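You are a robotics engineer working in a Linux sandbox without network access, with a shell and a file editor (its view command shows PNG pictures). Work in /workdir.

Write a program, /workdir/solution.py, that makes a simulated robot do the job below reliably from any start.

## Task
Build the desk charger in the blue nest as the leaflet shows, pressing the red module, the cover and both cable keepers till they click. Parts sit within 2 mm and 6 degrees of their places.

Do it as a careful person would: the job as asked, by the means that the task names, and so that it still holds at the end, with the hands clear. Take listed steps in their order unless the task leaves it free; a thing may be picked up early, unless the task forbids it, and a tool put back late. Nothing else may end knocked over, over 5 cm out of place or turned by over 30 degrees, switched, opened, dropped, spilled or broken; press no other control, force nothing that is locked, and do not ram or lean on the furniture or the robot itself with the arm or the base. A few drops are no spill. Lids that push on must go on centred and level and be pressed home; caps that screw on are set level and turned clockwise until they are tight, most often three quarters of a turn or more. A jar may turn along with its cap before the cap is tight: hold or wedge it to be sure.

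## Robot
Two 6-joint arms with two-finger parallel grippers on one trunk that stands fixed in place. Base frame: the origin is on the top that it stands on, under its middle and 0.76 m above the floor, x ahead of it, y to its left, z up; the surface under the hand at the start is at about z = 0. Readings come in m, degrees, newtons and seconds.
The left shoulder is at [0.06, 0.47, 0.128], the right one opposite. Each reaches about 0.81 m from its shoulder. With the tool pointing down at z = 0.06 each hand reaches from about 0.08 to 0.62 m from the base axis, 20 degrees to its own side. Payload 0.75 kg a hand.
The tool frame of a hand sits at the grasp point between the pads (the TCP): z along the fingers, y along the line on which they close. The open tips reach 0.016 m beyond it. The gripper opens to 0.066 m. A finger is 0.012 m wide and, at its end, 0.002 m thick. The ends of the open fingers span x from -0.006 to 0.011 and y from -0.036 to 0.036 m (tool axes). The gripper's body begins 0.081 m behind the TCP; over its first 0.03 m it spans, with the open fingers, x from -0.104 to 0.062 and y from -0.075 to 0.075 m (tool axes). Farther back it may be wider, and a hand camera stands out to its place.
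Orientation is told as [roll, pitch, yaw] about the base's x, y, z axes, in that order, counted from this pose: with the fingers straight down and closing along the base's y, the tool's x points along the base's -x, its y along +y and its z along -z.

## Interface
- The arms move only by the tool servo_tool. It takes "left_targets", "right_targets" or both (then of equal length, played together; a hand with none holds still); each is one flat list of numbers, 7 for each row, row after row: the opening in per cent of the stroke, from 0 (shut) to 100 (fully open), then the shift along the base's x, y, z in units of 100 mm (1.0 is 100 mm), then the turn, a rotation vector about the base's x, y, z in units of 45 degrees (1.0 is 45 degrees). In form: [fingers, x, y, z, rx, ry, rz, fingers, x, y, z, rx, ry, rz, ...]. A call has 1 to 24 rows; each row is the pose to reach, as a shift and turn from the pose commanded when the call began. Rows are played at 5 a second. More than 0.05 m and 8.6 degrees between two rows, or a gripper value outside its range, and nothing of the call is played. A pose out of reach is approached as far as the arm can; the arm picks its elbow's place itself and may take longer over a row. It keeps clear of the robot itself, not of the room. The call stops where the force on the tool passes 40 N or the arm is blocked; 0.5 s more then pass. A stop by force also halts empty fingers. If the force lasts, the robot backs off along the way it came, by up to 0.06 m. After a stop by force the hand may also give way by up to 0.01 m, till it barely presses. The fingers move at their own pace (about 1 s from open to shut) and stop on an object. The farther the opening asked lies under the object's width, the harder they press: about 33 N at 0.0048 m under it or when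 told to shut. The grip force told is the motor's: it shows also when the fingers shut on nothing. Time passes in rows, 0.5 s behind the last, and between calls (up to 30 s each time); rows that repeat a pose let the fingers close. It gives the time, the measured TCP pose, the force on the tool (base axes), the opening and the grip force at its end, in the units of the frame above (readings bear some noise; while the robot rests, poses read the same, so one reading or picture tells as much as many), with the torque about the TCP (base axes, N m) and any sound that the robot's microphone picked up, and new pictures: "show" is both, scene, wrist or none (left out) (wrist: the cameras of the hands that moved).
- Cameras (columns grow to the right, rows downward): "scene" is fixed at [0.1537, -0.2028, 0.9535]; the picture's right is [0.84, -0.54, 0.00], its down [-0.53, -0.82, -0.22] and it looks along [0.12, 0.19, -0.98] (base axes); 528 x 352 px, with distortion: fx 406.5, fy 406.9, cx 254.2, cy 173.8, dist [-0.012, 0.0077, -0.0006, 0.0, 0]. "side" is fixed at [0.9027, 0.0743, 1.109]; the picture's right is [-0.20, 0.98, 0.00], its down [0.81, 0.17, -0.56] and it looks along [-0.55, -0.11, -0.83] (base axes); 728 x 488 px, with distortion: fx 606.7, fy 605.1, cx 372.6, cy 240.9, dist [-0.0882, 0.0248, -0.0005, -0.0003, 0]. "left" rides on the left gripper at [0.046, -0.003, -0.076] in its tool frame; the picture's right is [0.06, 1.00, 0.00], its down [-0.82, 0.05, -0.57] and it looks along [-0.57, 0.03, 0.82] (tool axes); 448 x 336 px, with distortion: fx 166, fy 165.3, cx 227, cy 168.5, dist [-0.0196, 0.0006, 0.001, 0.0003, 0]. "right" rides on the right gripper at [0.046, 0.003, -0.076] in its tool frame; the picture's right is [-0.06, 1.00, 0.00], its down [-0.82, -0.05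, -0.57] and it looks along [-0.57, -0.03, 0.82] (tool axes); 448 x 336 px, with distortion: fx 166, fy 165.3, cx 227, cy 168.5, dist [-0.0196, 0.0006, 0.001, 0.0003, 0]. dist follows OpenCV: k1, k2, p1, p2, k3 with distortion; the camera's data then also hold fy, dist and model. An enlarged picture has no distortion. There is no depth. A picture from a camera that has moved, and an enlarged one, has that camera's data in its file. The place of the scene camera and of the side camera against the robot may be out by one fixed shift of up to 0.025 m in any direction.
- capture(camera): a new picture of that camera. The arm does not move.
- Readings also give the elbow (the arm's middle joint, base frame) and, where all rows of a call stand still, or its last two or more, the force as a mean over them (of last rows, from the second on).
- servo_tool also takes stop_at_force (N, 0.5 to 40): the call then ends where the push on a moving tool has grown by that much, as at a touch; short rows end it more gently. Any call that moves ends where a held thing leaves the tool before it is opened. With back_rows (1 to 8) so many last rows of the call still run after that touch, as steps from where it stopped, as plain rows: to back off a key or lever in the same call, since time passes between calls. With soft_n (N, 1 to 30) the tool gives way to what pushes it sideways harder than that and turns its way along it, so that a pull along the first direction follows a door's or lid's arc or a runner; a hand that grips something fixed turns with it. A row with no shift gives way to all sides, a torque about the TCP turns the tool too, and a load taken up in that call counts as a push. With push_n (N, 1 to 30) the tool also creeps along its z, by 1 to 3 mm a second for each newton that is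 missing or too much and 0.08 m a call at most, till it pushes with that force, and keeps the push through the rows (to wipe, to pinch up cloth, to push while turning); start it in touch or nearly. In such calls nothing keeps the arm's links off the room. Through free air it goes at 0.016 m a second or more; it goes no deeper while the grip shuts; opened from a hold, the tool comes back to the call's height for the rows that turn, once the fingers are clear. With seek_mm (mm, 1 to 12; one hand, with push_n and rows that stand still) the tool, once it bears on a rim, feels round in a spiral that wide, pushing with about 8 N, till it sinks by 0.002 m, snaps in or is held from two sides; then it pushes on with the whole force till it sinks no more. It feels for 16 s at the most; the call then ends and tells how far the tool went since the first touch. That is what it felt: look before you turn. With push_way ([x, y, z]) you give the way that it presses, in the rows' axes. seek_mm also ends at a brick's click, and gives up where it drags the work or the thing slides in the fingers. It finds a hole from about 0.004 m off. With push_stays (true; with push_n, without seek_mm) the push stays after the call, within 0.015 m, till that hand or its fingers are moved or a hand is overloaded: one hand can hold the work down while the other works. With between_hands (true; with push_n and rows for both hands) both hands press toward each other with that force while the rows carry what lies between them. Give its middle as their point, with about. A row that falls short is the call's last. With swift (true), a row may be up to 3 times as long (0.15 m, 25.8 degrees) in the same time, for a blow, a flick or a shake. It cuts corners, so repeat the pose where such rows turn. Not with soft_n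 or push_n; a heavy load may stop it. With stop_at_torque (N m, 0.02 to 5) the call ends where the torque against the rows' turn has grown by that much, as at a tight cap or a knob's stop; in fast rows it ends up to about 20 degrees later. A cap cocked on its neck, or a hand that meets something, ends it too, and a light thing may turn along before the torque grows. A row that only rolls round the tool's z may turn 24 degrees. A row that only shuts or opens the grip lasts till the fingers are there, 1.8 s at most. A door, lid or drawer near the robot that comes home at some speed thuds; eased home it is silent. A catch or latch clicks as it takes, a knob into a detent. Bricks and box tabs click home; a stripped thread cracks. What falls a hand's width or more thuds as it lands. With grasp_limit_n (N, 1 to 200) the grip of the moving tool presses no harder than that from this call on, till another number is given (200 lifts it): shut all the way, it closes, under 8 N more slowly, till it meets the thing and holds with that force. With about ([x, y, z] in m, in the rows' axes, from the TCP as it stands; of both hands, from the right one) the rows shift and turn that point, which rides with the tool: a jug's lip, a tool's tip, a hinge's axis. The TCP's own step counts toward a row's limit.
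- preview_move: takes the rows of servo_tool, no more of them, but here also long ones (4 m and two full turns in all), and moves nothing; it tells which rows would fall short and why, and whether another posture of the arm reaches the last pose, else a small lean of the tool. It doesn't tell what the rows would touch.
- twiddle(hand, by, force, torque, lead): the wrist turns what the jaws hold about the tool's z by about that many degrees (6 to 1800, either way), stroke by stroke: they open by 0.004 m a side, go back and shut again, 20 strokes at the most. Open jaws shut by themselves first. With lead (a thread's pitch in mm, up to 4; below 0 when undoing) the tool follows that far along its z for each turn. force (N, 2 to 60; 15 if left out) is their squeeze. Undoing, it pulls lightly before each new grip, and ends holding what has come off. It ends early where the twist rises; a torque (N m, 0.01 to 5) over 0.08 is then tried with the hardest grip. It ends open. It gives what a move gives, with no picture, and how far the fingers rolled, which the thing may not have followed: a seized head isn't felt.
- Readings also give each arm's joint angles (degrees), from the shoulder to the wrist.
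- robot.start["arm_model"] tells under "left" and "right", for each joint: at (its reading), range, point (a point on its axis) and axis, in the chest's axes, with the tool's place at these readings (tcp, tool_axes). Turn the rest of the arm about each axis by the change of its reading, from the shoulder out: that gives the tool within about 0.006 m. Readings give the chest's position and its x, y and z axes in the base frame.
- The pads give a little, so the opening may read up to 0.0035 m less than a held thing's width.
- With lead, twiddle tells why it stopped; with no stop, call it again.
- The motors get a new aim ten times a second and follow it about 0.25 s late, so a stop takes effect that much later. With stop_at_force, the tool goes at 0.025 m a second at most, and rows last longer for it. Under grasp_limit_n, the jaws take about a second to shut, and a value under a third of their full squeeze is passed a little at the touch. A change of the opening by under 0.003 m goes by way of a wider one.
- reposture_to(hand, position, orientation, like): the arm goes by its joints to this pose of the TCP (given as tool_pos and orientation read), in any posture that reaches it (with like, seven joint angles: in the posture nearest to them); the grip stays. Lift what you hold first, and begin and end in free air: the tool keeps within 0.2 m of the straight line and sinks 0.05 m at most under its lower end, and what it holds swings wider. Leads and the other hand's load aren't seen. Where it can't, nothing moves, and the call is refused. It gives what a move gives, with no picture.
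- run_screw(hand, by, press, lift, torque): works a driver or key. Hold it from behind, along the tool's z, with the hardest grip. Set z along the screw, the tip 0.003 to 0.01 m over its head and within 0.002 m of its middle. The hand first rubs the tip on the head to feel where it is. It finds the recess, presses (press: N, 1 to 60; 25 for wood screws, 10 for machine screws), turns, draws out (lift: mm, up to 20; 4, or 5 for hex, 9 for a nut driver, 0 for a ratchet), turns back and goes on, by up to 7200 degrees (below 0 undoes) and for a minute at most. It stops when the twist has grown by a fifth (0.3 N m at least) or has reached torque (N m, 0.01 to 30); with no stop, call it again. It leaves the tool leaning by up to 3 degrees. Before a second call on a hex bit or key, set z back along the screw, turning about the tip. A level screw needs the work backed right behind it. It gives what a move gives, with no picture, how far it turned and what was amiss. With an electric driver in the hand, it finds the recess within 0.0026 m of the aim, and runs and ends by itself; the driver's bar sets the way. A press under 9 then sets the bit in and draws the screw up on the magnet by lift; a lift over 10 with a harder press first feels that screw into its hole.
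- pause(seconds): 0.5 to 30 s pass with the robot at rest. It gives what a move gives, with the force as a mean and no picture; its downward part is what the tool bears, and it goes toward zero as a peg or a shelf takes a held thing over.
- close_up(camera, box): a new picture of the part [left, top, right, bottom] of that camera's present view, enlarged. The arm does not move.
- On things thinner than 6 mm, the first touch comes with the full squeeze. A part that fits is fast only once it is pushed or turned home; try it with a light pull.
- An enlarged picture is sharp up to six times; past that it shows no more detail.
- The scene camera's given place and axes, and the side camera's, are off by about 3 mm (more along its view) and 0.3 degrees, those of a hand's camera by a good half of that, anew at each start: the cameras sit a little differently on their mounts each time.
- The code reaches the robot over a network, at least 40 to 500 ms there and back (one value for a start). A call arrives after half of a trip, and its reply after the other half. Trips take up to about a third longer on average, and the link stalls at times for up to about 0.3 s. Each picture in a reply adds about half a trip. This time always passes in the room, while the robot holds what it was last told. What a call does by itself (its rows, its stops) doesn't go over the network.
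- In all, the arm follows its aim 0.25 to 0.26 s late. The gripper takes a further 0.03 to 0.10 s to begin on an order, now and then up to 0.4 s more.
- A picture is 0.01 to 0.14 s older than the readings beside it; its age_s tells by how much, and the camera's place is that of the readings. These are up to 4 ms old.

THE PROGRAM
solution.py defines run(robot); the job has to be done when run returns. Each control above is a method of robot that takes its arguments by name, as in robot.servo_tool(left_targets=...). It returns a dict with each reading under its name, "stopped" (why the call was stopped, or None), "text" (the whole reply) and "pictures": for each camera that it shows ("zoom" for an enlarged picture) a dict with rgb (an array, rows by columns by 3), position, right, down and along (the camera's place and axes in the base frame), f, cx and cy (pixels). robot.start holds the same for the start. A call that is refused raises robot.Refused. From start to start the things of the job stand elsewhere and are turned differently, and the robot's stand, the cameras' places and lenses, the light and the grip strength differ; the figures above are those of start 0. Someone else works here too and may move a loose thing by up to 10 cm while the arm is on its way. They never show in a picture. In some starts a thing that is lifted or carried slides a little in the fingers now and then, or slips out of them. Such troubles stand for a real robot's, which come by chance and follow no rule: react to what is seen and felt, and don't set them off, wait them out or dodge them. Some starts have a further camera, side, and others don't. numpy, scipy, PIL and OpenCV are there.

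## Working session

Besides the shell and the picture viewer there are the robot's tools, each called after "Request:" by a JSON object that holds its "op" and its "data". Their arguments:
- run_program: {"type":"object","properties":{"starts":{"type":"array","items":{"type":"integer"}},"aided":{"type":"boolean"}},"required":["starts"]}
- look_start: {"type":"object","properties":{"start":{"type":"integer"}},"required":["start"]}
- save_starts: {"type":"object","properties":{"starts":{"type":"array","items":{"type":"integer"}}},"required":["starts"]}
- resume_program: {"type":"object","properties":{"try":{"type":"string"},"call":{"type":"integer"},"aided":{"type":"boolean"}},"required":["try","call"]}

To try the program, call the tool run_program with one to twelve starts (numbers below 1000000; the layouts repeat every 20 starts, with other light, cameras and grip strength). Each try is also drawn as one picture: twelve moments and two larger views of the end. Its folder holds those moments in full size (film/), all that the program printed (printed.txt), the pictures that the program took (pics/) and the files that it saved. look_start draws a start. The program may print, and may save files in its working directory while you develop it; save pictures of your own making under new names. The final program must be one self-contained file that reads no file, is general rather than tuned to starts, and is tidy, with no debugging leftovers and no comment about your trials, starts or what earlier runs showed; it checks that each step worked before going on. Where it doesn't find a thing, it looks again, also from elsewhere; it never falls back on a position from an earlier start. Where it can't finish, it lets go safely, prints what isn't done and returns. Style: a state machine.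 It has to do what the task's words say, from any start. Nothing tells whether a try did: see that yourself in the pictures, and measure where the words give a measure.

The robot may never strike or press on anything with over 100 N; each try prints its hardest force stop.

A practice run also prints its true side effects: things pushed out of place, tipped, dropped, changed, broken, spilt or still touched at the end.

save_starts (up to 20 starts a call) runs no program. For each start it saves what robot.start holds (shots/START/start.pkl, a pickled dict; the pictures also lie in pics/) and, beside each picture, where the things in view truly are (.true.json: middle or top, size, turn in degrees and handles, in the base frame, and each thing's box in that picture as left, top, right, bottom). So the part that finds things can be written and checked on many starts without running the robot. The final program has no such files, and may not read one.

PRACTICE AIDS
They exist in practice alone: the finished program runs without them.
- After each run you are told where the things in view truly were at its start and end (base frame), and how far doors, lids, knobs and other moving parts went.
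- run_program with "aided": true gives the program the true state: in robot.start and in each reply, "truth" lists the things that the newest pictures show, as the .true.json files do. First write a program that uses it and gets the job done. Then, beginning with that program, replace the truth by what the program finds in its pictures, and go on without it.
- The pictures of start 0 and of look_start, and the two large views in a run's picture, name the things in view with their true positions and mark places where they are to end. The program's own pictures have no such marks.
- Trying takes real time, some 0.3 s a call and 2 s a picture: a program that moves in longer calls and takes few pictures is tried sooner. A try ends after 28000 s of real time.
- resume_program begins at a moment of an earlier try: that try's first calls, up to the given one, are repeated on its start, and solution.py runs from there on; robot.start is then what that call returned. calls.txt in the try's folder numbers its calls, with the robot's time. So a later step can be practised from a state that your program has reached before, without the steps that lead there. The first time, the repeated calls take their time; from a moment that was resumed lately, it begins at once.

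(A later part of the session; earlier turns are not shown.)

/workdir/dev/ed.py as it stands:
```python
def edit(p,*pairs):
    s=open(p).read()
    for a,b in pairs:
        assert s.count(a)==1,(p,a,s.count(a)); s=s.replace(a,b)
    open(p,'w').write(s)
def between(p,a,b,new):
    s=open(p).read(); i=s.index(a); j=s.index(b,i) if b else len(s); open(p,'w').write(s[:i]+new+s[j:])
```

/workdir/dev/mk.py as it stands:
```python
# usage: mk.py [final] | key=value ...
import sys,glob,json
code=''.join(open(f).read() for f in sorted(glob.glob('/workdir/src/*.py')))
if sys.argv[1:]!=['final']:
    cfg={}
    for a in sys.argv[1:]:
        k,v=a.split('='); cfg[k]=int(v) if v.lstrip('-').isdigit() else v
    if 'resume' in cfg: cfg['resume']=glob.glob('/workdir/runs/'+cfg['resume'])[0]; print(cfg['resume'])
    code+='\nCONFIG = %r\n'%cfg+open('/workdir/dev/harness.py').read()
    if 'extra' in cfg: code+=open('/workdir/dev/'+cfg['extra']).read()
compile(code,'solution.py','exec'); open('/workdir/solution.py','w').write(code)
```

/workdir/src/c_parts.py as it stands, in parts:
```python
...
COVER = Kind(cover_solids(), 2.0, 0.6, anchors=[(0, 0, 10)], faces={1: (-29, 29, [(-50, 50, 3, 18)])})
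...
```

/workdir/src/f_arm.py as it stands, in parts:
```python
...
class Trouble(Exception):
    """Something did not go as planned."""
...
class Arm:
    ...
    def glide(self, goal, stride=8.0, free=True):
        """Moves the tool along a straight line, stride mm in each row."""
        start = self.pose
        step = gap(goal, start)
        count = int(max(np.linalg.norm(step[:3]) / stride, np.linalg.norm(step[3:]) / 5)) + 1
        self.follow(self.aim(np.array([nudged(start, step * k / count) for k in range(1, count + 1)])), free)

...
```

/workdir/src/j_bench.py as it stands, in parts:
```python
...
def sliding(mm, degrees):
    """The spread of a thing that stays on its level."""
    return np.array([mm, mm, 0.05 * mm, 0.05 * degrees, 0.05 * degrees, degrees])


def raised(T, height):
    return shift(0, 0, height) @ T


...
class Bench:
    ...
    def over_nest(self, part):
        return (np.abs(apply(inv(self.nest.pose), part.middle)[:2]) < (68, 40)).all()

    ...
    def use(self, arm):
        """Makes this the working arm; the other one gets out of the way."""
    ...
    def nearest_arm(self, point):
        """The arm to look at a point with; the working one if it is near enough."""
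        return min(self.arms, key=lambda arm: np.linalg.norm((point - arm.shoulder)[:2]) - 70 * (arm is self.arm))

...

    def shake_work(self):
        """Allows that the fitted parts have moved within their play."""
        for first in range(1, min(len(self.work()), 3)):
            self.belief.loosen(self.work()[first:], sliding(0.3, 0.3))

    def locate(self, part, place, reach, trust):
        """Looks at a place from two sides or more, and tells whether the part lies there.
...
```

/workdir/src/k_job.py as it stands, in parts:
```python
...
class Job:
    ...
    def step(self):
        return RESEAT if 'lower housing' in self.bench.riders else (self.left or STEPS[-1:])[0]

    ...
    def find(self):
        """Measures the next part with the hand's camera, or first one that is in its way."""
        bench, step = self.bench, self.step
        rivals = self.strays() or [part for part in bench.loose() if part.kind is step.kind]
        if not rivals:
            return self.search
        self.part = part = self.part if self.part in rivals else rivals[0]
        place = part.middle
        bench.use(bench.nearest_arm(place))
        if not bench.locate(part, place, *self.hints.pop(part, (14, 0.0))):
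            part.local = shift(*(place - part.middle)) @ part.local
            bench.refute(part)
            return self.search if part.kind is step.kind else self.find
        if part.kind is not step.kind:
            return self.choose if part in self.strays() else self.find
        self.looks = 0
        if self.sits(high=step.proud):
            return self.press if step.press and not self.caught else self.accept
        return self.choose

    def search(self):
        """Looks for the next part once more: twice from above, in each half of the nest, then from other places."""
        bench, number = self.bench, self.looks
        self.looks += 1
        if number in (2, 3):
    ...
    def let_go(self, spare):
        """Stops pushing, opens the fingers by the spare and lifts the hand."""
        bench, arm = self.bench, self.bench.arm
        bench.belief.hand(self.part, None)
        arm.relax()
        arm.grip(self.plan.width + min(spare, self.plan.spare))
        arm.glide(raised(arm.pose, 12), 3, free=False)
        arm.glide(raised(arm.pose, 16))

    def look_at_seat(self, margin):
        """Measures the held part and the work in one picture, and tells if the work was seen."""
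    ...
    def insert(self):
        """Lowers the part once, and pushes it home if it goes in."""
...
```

```bash
cd /workdir; n=$(grep -n "second cable keeper find" runs/038_start373/log.txt | head -1 | cut -d: -f1); tail -n +$n runs/038_start373/log.txt | cut -c1-140 | grep -v "track top" | head -90; sed -n '/^def weighed/,/^def /p' src/e_find.py
```

```text
STATE 217 second cable keeper find t=413 real=621
     mv 219 r free to [-115.57 -379.08  201.4 ] miss [-2.59  0.45  1.23] F [-0.2 -0.6  3.5] w 65.7
     mv 220 l free to [315.72 148.9   77.1 ] miss [0.68 0.71 1.19] F [-0.2  1.2  0.3] w 66.0
     mv 222 l free to [310.94 130.06  81.21] miss [-0.9  -1.26  0.71] F [-1.  -0.5 -0.1] w 66.0
   adopt 0223 KEEPER [315.44 135.65  21.48] yaw 121.9 tilt 2.0 sup [0.64 0.58] z [22.13 21.75]
   misfit [ 76.26 -88.01 -35.81  -0.35   1.96  32.35]
STATE 223 second cable keeper choose t=431 real=643
   plan 0.31 left w 26 final lean 2/0 tip [0.  0.  6.5] goal [226.89  60.09  49.48]
STATE 223 second cable keeper pick t=431 real=643
     mv 225 l free to [315.19 133.    67.92] miss [-1.72 -0.75 -0.15] F [-1.6  0.8 -0.8] w 34.7
   track 0226 KEEPER OK sup [0.66 0.66] inn [-0.05  1.04  0.22  1.53  0.46 -0.09] z 1.7
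     mv 227 l free to [317.02 135.44  51.2 ] miss [ 0.15  1.48 -0.72] F [-0.1 -0.6 -1.7] w 34.7
     mv 228 l free to [315.83 135.68  34.09] miss [-1.03  1.73 -1.83] F [-3.2  6.2 -3. ] w 34.7
     mv 229 l free to [317.52 132.38  36.43] miss [ 0.66 -1.57  0.51] F [ 1.8 -1.   0.3] w 34.7
     mv 230 l free to [317.21 132.98  36.73] miss [ 0.36 -0.97  0.81] F [ 0.3 -0.2 -0.2] w 34.7
     mv 231 l free to [316.01 134.37  35.34] miss [-0.85  0.42 -0.59] F [-0.5 -0.2 -1.3] w 34.7
     mv 233 l cont to [316.03 134.53  47.25] miss [ 0.22  0.45 -0.18] F [ 2.7 -2.7 -0.6] w 25.3
     mv 234 l free to [314.67 136.04  68.13] miss [-1.35  1.5  -1.11] F [-0.5  0.5 -1.4] w 25.3
   track 0235 KEEPER OK sup [0.78 0.78] inn [0.04 0.22 0.06 1.48 0.08 0.27] z 0.9
STATE 235 second cable keeper carry t=454 real=670
     mv 236 l free to [228.32  59.78  98.61] miss [ 1.4   1.59 -1.82] F [-0.7  4.6 -2.5] w 25.3
STATE 236 second cable keeper align t=458 real=674
   track 0237 KEEPER OK sup [0.69 0.69] inn [-0.11 -0.13  0.39 -2.5   0.19  0.2 ] z 2.0
   track 0237 NEST OK sup [0.94 0.94] inn [-0.9   0.5  -1.07  0.1   0.34  0.17] z 2.3
   track 0237 COVER OK sup [0.8] inn [-0.03  2.06 -0.04  0.18 -0.03  0.13] z 2.1
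     mv 238 l free to [227.36  58.24  78.61] miss [ 0.59 -0.9   0.43] F [-0.6  0.1 -0.5] w 25.3
   track 0239 KEEPER OK sup [0.76 0.76] inn [ 0.01  0.06  0.38 -0.69 -0.06  0.14] z 0.8
   track 0239 NEST OK sup [0.74 0.75] inn [ 0.19  0.06  0.09  0.36 -0.11 -0.07] z 1.2
   track 0239 COVER NO sup [0.7] inn [-0.06 -1.08  0.06 -1.08  0.09  0.51] z 5.3
STATE 239 second cable keeper insert t=461 real=682
     mv 240 l cont to [227.05  60.    76.25] miss [ 0.23  1.03 -0.35] F [-0.9  3.3 -2.3] w 25.3
     mv 241 l free to [225.65  57.6   76.91] miss [-1.17 -1.37  0.32] F [-1.4  1.5 -1.1] w 25.3
     mv 242 l cont to [227.04  56.37  74.35] miss [ 0.22 -2.6   3.76] F [ 3.2 -7.9  5. ] w 25.3
   misfit [-2.74 -0.33  3.18 -0.36  0.62 -0.21]
STATE 242 second cable keeper insert t=468 real=692
     mv 243 l cont to [225.35  60.68  75.32] miss [-1.31  0.71 -1.28] F [-2.4  5.  -1.9] w 25.3
     mv 244 l free to [225.86  61.08  75.33] miss [-0.81  1.11 -1.27] F [-1.5  4.  -2.2] w 25.3
     mv 245 l cont to [226.44  59.77  74.58] miss [-0.22 -0.2   3.98] F [-1.3 -1.1  3.3] w 25.3
   misfit [ 0.72  0.31  3.41 -0.26  0.32 -0.22]
STATE 245 second cable keeper insert t=473 real=699
     mv 246 l cont to [227.05  59.7   77.04] miss [0.29 0.12 0.45] F [-0.4  1.2 -1.6] w 25.3
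     mv 247 l cont to [227.24  59.38  74.4 ] miss [ 0.48 -0.2   3.81] F [-0.3 -0.8  4. ] w 25.3
   misfit [ 0.38 -0.46  3.24 -0.17  0.12 -0.12]
   track 0248 KEEPER OK sup [0.67 0.68] inn [-0.08  0.57  0.59  0.88  0.23 -0.01] z 1.0
   track 0248 NEST OK sup [0.75 0.75] inn [ 0.08  0.04 -0.13  0.16 -0.95  0.09] z 2.9
   track 0248 COVER NO sup [0.7] inn [ 0.02  2.88  0.05 -0.87 -0.27  0.59] z 6.0
   misfit [ 0.57 -0.48  3.34 -0.03 -0.64 -0.11]
STATE 248 second cable keeper insert t=477 real=707
     mv 249 l cont to [226.2   58.55  77.75] miss [-0.14 -0.81  1.2 ] F [-0.1  1.4 -2.3] w 25.3
     mv 250 l free to [226.51  60.14  76.27] miss [ 0.17  0.78 -0.28] F [-0.4  1.5 -1.1] w 25.3
     mv 251 l cont to [226.5   58.62  74.61] miss [ 0.16 -0.74  4.06] F [-3.1  7.1  0.3] w 25.3
   misfit [-0.52  0.11  3.48 -0.22  0.46 -0.02]
STATE 251 second cable keeper insert t=484 real=715
     mv 252 l cont to [227.01  58.94  77.45] miss [ 0.68 -0.77  0.9 ] F [ 0.  -0.3 -0.1] w 25.3
     mv 253 l free to [226.31  59.23  74.98] miss [-0.02 -0.48 -1.57] F [ 0.2  0.  -2. ] w 25.3
     mv 254 l cont to [227.1   56.72  74.4 ] miss [ 0.77 -2.99  3.85] F [ 2.5 -6.   3.8] w 25.3
   misfit [-2.44 -0.5   3.27 -0.21  0.56 -0.12]
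STATE 254 second cable keeper insert t=489 real=723
     mv 255 l cont to [225.3   60.73  76.36] miss [-0.87  0.52 -0.19] F [-0.1  0.7 -1. ] w 25.3
     mv 256 l free to [226.51  58.84  76.65] miss [ 0.34 -1.38  0.1 ] F [ 2.1 -2.4 -1.8] w 25.3
     mv 257 l cont to [226.8   57.82  74.61] miss [ 0.63 -2.39  4.06] F [ 2.1 -6.8  3.3] w 25.3
   misfit [-1.32 -0.19  3.49 -0.22  0.46 -0.02]
   track 0258 KEEPER OK sup [0.77 0.77] inn [ 0.05 -0.26  0.22 -1.27 -0.19 -0.11] z 0.7
   track 0258 NEST OK sup [0.81 0.81] inn [-0.2  -0.05 -0.17 -0.14 -0.96  0.14] z 3.4
   track 0258 COVER OK sup [0.74] inn [ 0.24  0.73  0.98  0.7   0.2  -0.32] z 3.3
   misfit [-2.07 -0.27  3.37 -0.25  1.65  0.2 ]
     mv 259 l cont to [226.98  57.32  86.73] miss [ 0.21 -0.53  0.23] F [ 2.9 -5.4 -0.4] w 25.3
STATE 259 second cable keeper align t=498 real=737
     mv 260 l free to [227.23  59.93  99.76] miss [ 0.64  0.41 -0.26] F [-0.3  1.3 -1.9] w 25.3
   track 0261 KEEPER OK sup [0.7 0.7] inn [-0.14 -0.23 -0.11 -1.11  0.47  0.07] z 1.0
   track 0261 NEST OK sup [0.91 0.9 ] inn [-0.17  0.42 -0.35 -0.06  0.34 -0.05] z 1.4
   track 0261 COVER OK sup [0.81] inn [-0.26 -1.22 -0.14  0.03 -0.04  0.28] z 4.0
     mv 262 l free to [226.36  58.62  78.65] miss [-0.32 -0.41  0.61] F [ 0.2 -1.5 -2. ] w 25.3
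   track 0263 KEEPER OK sup [0.73 0.73] inn [-0.01  0.17  0.21  0.27  0.06 -0.04] z 0.4
   track 0263 NEST OK sup [0.74 0.74] inn [ 0.26  0.11  0.06  0.36 -0.29 -0.1 ] z 1.7
   track 0263 COVER OK sup [0.71] inn [-0.08  0.05 -0.01 -1.07 -0.33  0.68] z 4.1
STATE 263 second cable keeper insert t=502 real=747
     mv 264 l cont to [226.88  58.59  76.54] miss [ 0.77 -1.94 -0.03] F [ 0.9 -4.  -0.4] w 25.3
     mv 265 l free to [226.57  59.88  76.22] miss [ 0.45 -0.65 -0.34] F [-0.1 -0.2 -1.5] w 25.1
     mv 266 l cont to [226.88  59.27  74.1 ] miss [ 0.76 -1.26  3.54] F [ 0.9 -2.9  1.8] w 25.1
   misfit [ 0.18 -0.23  2.97 -0.17  0.3  -0.13]
STATE 266 second cable keeper insert t=509 real=756
     mv 267 l cont to [226.07  60.38  78.09] miss [ 0.5  -0.1   1.53] F [ 2.1 -5.6  0.3] w 25.1
     mv 268 l free to [224.99  62.28  77.66] miss [-0.58  1.8   1.1 ] F [-1.9  4.1 -2. ] w 25.1
     mv 269 l cont to [225.27  61.26  74.21] miss [-0.3   0.78  3.64] F [-3.6  7.1  2.7] w 25.1
   misfit [2.19 1.44 3.08 0.02 0.2  0.06]
STATE 269 second cable keeper insert t=515 real=765
     mv 270 l cont to [225.4   60.68  75.97] miss [-0.38  0.7  -0.59] F [-2.7  6.2 -2.2] w 24.9
     mv 271 l free to [225.38  59.08  76.12] miss [-0.4  -0.9  -0.44] F [ 0.4  0.7 -1. ] w 25.2
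     mv 272 l cont to [225.88  58.46  74.29] miss [ 0.1  -1.52  3.73] F [-1.2  3.4  0.4] w 25.1
def weighed(views, kind, poses, expected, trust):
    """Rival accounts of how a thing lies, best first; each is a sighting in each view, near one of the poses.

    The trust is added to the merit of an account in which the thing is turned as expected.
    """
    model = kind.model

    def sighted(view, T, mm):
        middle, doubt = apply(T, model.middle), np.diag([mm ** 2] * 3 + [3.0 ** 2] * 3)
        for ray in (unit(middle - other.camera[:3, 3]) for other in (view, views[-1])):
            doubt[:3, :3] += 2 * mm ** 2 * np.outer(ray, ray)
        doubt = lever(T[:3, 3] - middle) @ doubt @ lever(T[:3, 3] - middle).T
        starts = [T] + [anneal(model, T, view, doubt, seed) for seed in range(2)]
        fits = [fit(model, start, [view], (2.5, 1.6, 1.0), (T, np.linalg.inv(doubt)), 300) for start in starts]
        return Sighting(view, model, max(fits, key=lambda found: found[1])[0])

    def merit(rival):
        turned = angle(twin_near(kind, rival[-1].T, expected) @ inv(expected))
        return sum(seen.score for seen in rival) + trust * (turned < 35)

    rivals = [[sighted(view, T, 1.8) for view in views] for T in distinct(kind, poses, 5)]
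    for best in sorted(rivals, key=merit)[-1:]:
        rivals += [[sighted(view, seen.T @ flip, 0.7) for view, seen in zip(views, best)] for flip in kind.flips]
    rivals.sort(key=merit, reverse=True)
    kept = distinct(kind, [rival[-1].T for rival in rivals], 3)
    return [(merit(rival), rival) for rival in rivals if any(rival[-1].T is T for T in kept)]


def silhouette(view, points, margin):
```

```bash
cd /workdir; cat > /tmp/e4.py <<'E'
import sys; sys.path.insert(0,'/workdir/dev')
from ed import edit
edit('/workdir/src/k_job.py',
('''        place = part.middle
        bench.use(bench.nearest_arm(place))
        if not bench.locate(part, place, *self.hints.pop(part, (14, 0.0))):
''','''        place, (reach, trust) = part.middle, self.hints.pop(part, (14, 0.0))
        if any(rider.holder is part for rider in bench.riders.values()):
            trust = 1.0  # what rides on it hides which way round it lies
        bench.use(bench.nearest_arm(place))
        if not bench.locate(part, place, reach, trust):
'''),
('''            return self.press if step.press and not self.caught else self.accept
        return self.choose
''','''            return self.press if step.press and not self.caught else self.accept
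        if self.caught and step.kind is not COVER:
            if bench.over_nest(part):
                raise Trouble('it has clicked, but is not seen in its place')
            self.clicked.discard(part)
        return self.choose
'''),
('''        arm.glide(raised(arm.pose, 12), 3, free=False)
        return self.align
''','''        arm.glide(raised(arm.pose, 12), 3, free=False)
        bench.shake_work(0.9)
        return self.align
'''))
edit('/workdir/src/j_bench.py',
('''    def shake_work(self):
''','''    def shake_work(self, play=0.3):
'''),
("sliding(0.3, 0.3))","sliding(play, play))"))
E
python /tmp/e4.py; python dev/lint.py; export OMP_NUM_THREADS=1 OPENBLAS_NUM_THREADS=1; python dev/mk.py limit=6000; timeout 500 python dev/fake.py 7 2>&1 | tail -2; cp -r src bak/src_n; diff -r bak/src_m src | grep -c '^[<>]'; sed -n '/    def inspect/,/    def review/p' src/k_job.py
```

```text
never read: ['__call__', '_']
no doc: ['nest_solids', 'cooler_solids', 'module_solids', 'keeper_solids', 'block_kind', 'fitted', 'sighted', '__call__', 'cheapest', 'judged', 'penalties']
lines 2767 >120: 0 >125: 0 >130: 0 max 120
  File "<string>", line 2594, in insert
Trouble: it has shifted in the fingers
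132
    def inspect(self):
        """Makes sure that the fitted parts which can be seen still sit in their places."""
        bench, views, missed = self.bench, [], collections.Counter()
        cover = bench.fitted.get('top cover')
        shut = cover or (self.step.kind is COVER and self.caught)
        doubtful = [step for step in STEPS if step.name in bench.fitted and (step.kind in (COVER, KEEPER) or not shut)]
        if cover and cover in self.clicked:
            doubtful[0] = RESEAT
            bench.belief.loosen(bench.work()[1:], spread(1, 1))
        while doubtful and len(views) < 3:
            views.append(bench.view_of(bench.nest.middle + 20 * Z, 150, 140, views))
            for step in list(doubtful) if bench.track_work(views[-1]) else ():
                part = bench.fitted[step.name]
                if bench.showing(views[-1], part) > 1.5 * part.kind.model.size:
                    along = [bench.fitted[name] for name in bench.built_on(step)]
                    slack = spread(2.5, 2.5) if step.base == 'nest' else spread(0.5, 1.5)
                    if bench.track(views[-1], part, slack, 0.3, along) and self.sits(step, part):
                        doubtful.remove(step)
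                    missed[step.name] += 1
        for step in [step for step in doubtful if missed[step.name] > 1][:1]:
            print(f'{step.name}: it may have come loose')
            self.troubles[step.name] += 1
            if self.troubles[step.name] <= 3:
                self.part = bench.mark_loose(step)
        return self.find if self.left else self.finish

    def recover(self):
        """Lifts the hand clear; what it still holds goes back to where it came from."""
        bench, arm, part = self.bench, self.bench.arm, self.part
        self.shaken = True
        if part and part.holder and not self.holding():
            bench.belief.hand(part, None)
            part.local = part.kind.resting(part.local[:3, :3], part.middle, float(bench.room(part).height(part.middle)))
            self.hints[part] = 45, 0.0
        elif part in bench.loose() and not bench.over_nest(part) and self.troubles[self.step.name] % 3 == 0:
            bench.refute(part)  # it may be another thing that looks like it
        if arm.pose[2, 3] < 110:
            arm.glide(raised(arm.pose, 30), 4, free=False)
        if not self.holding():
            return self.review
        if self.troubles[self.step.name] > 1:
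            self.spoilt.append(self.origin @ self.plan.grip)
        self.plan = self.plan._replace(goal=self.origin, final=False)
        return self.carry

    def review(self):
```

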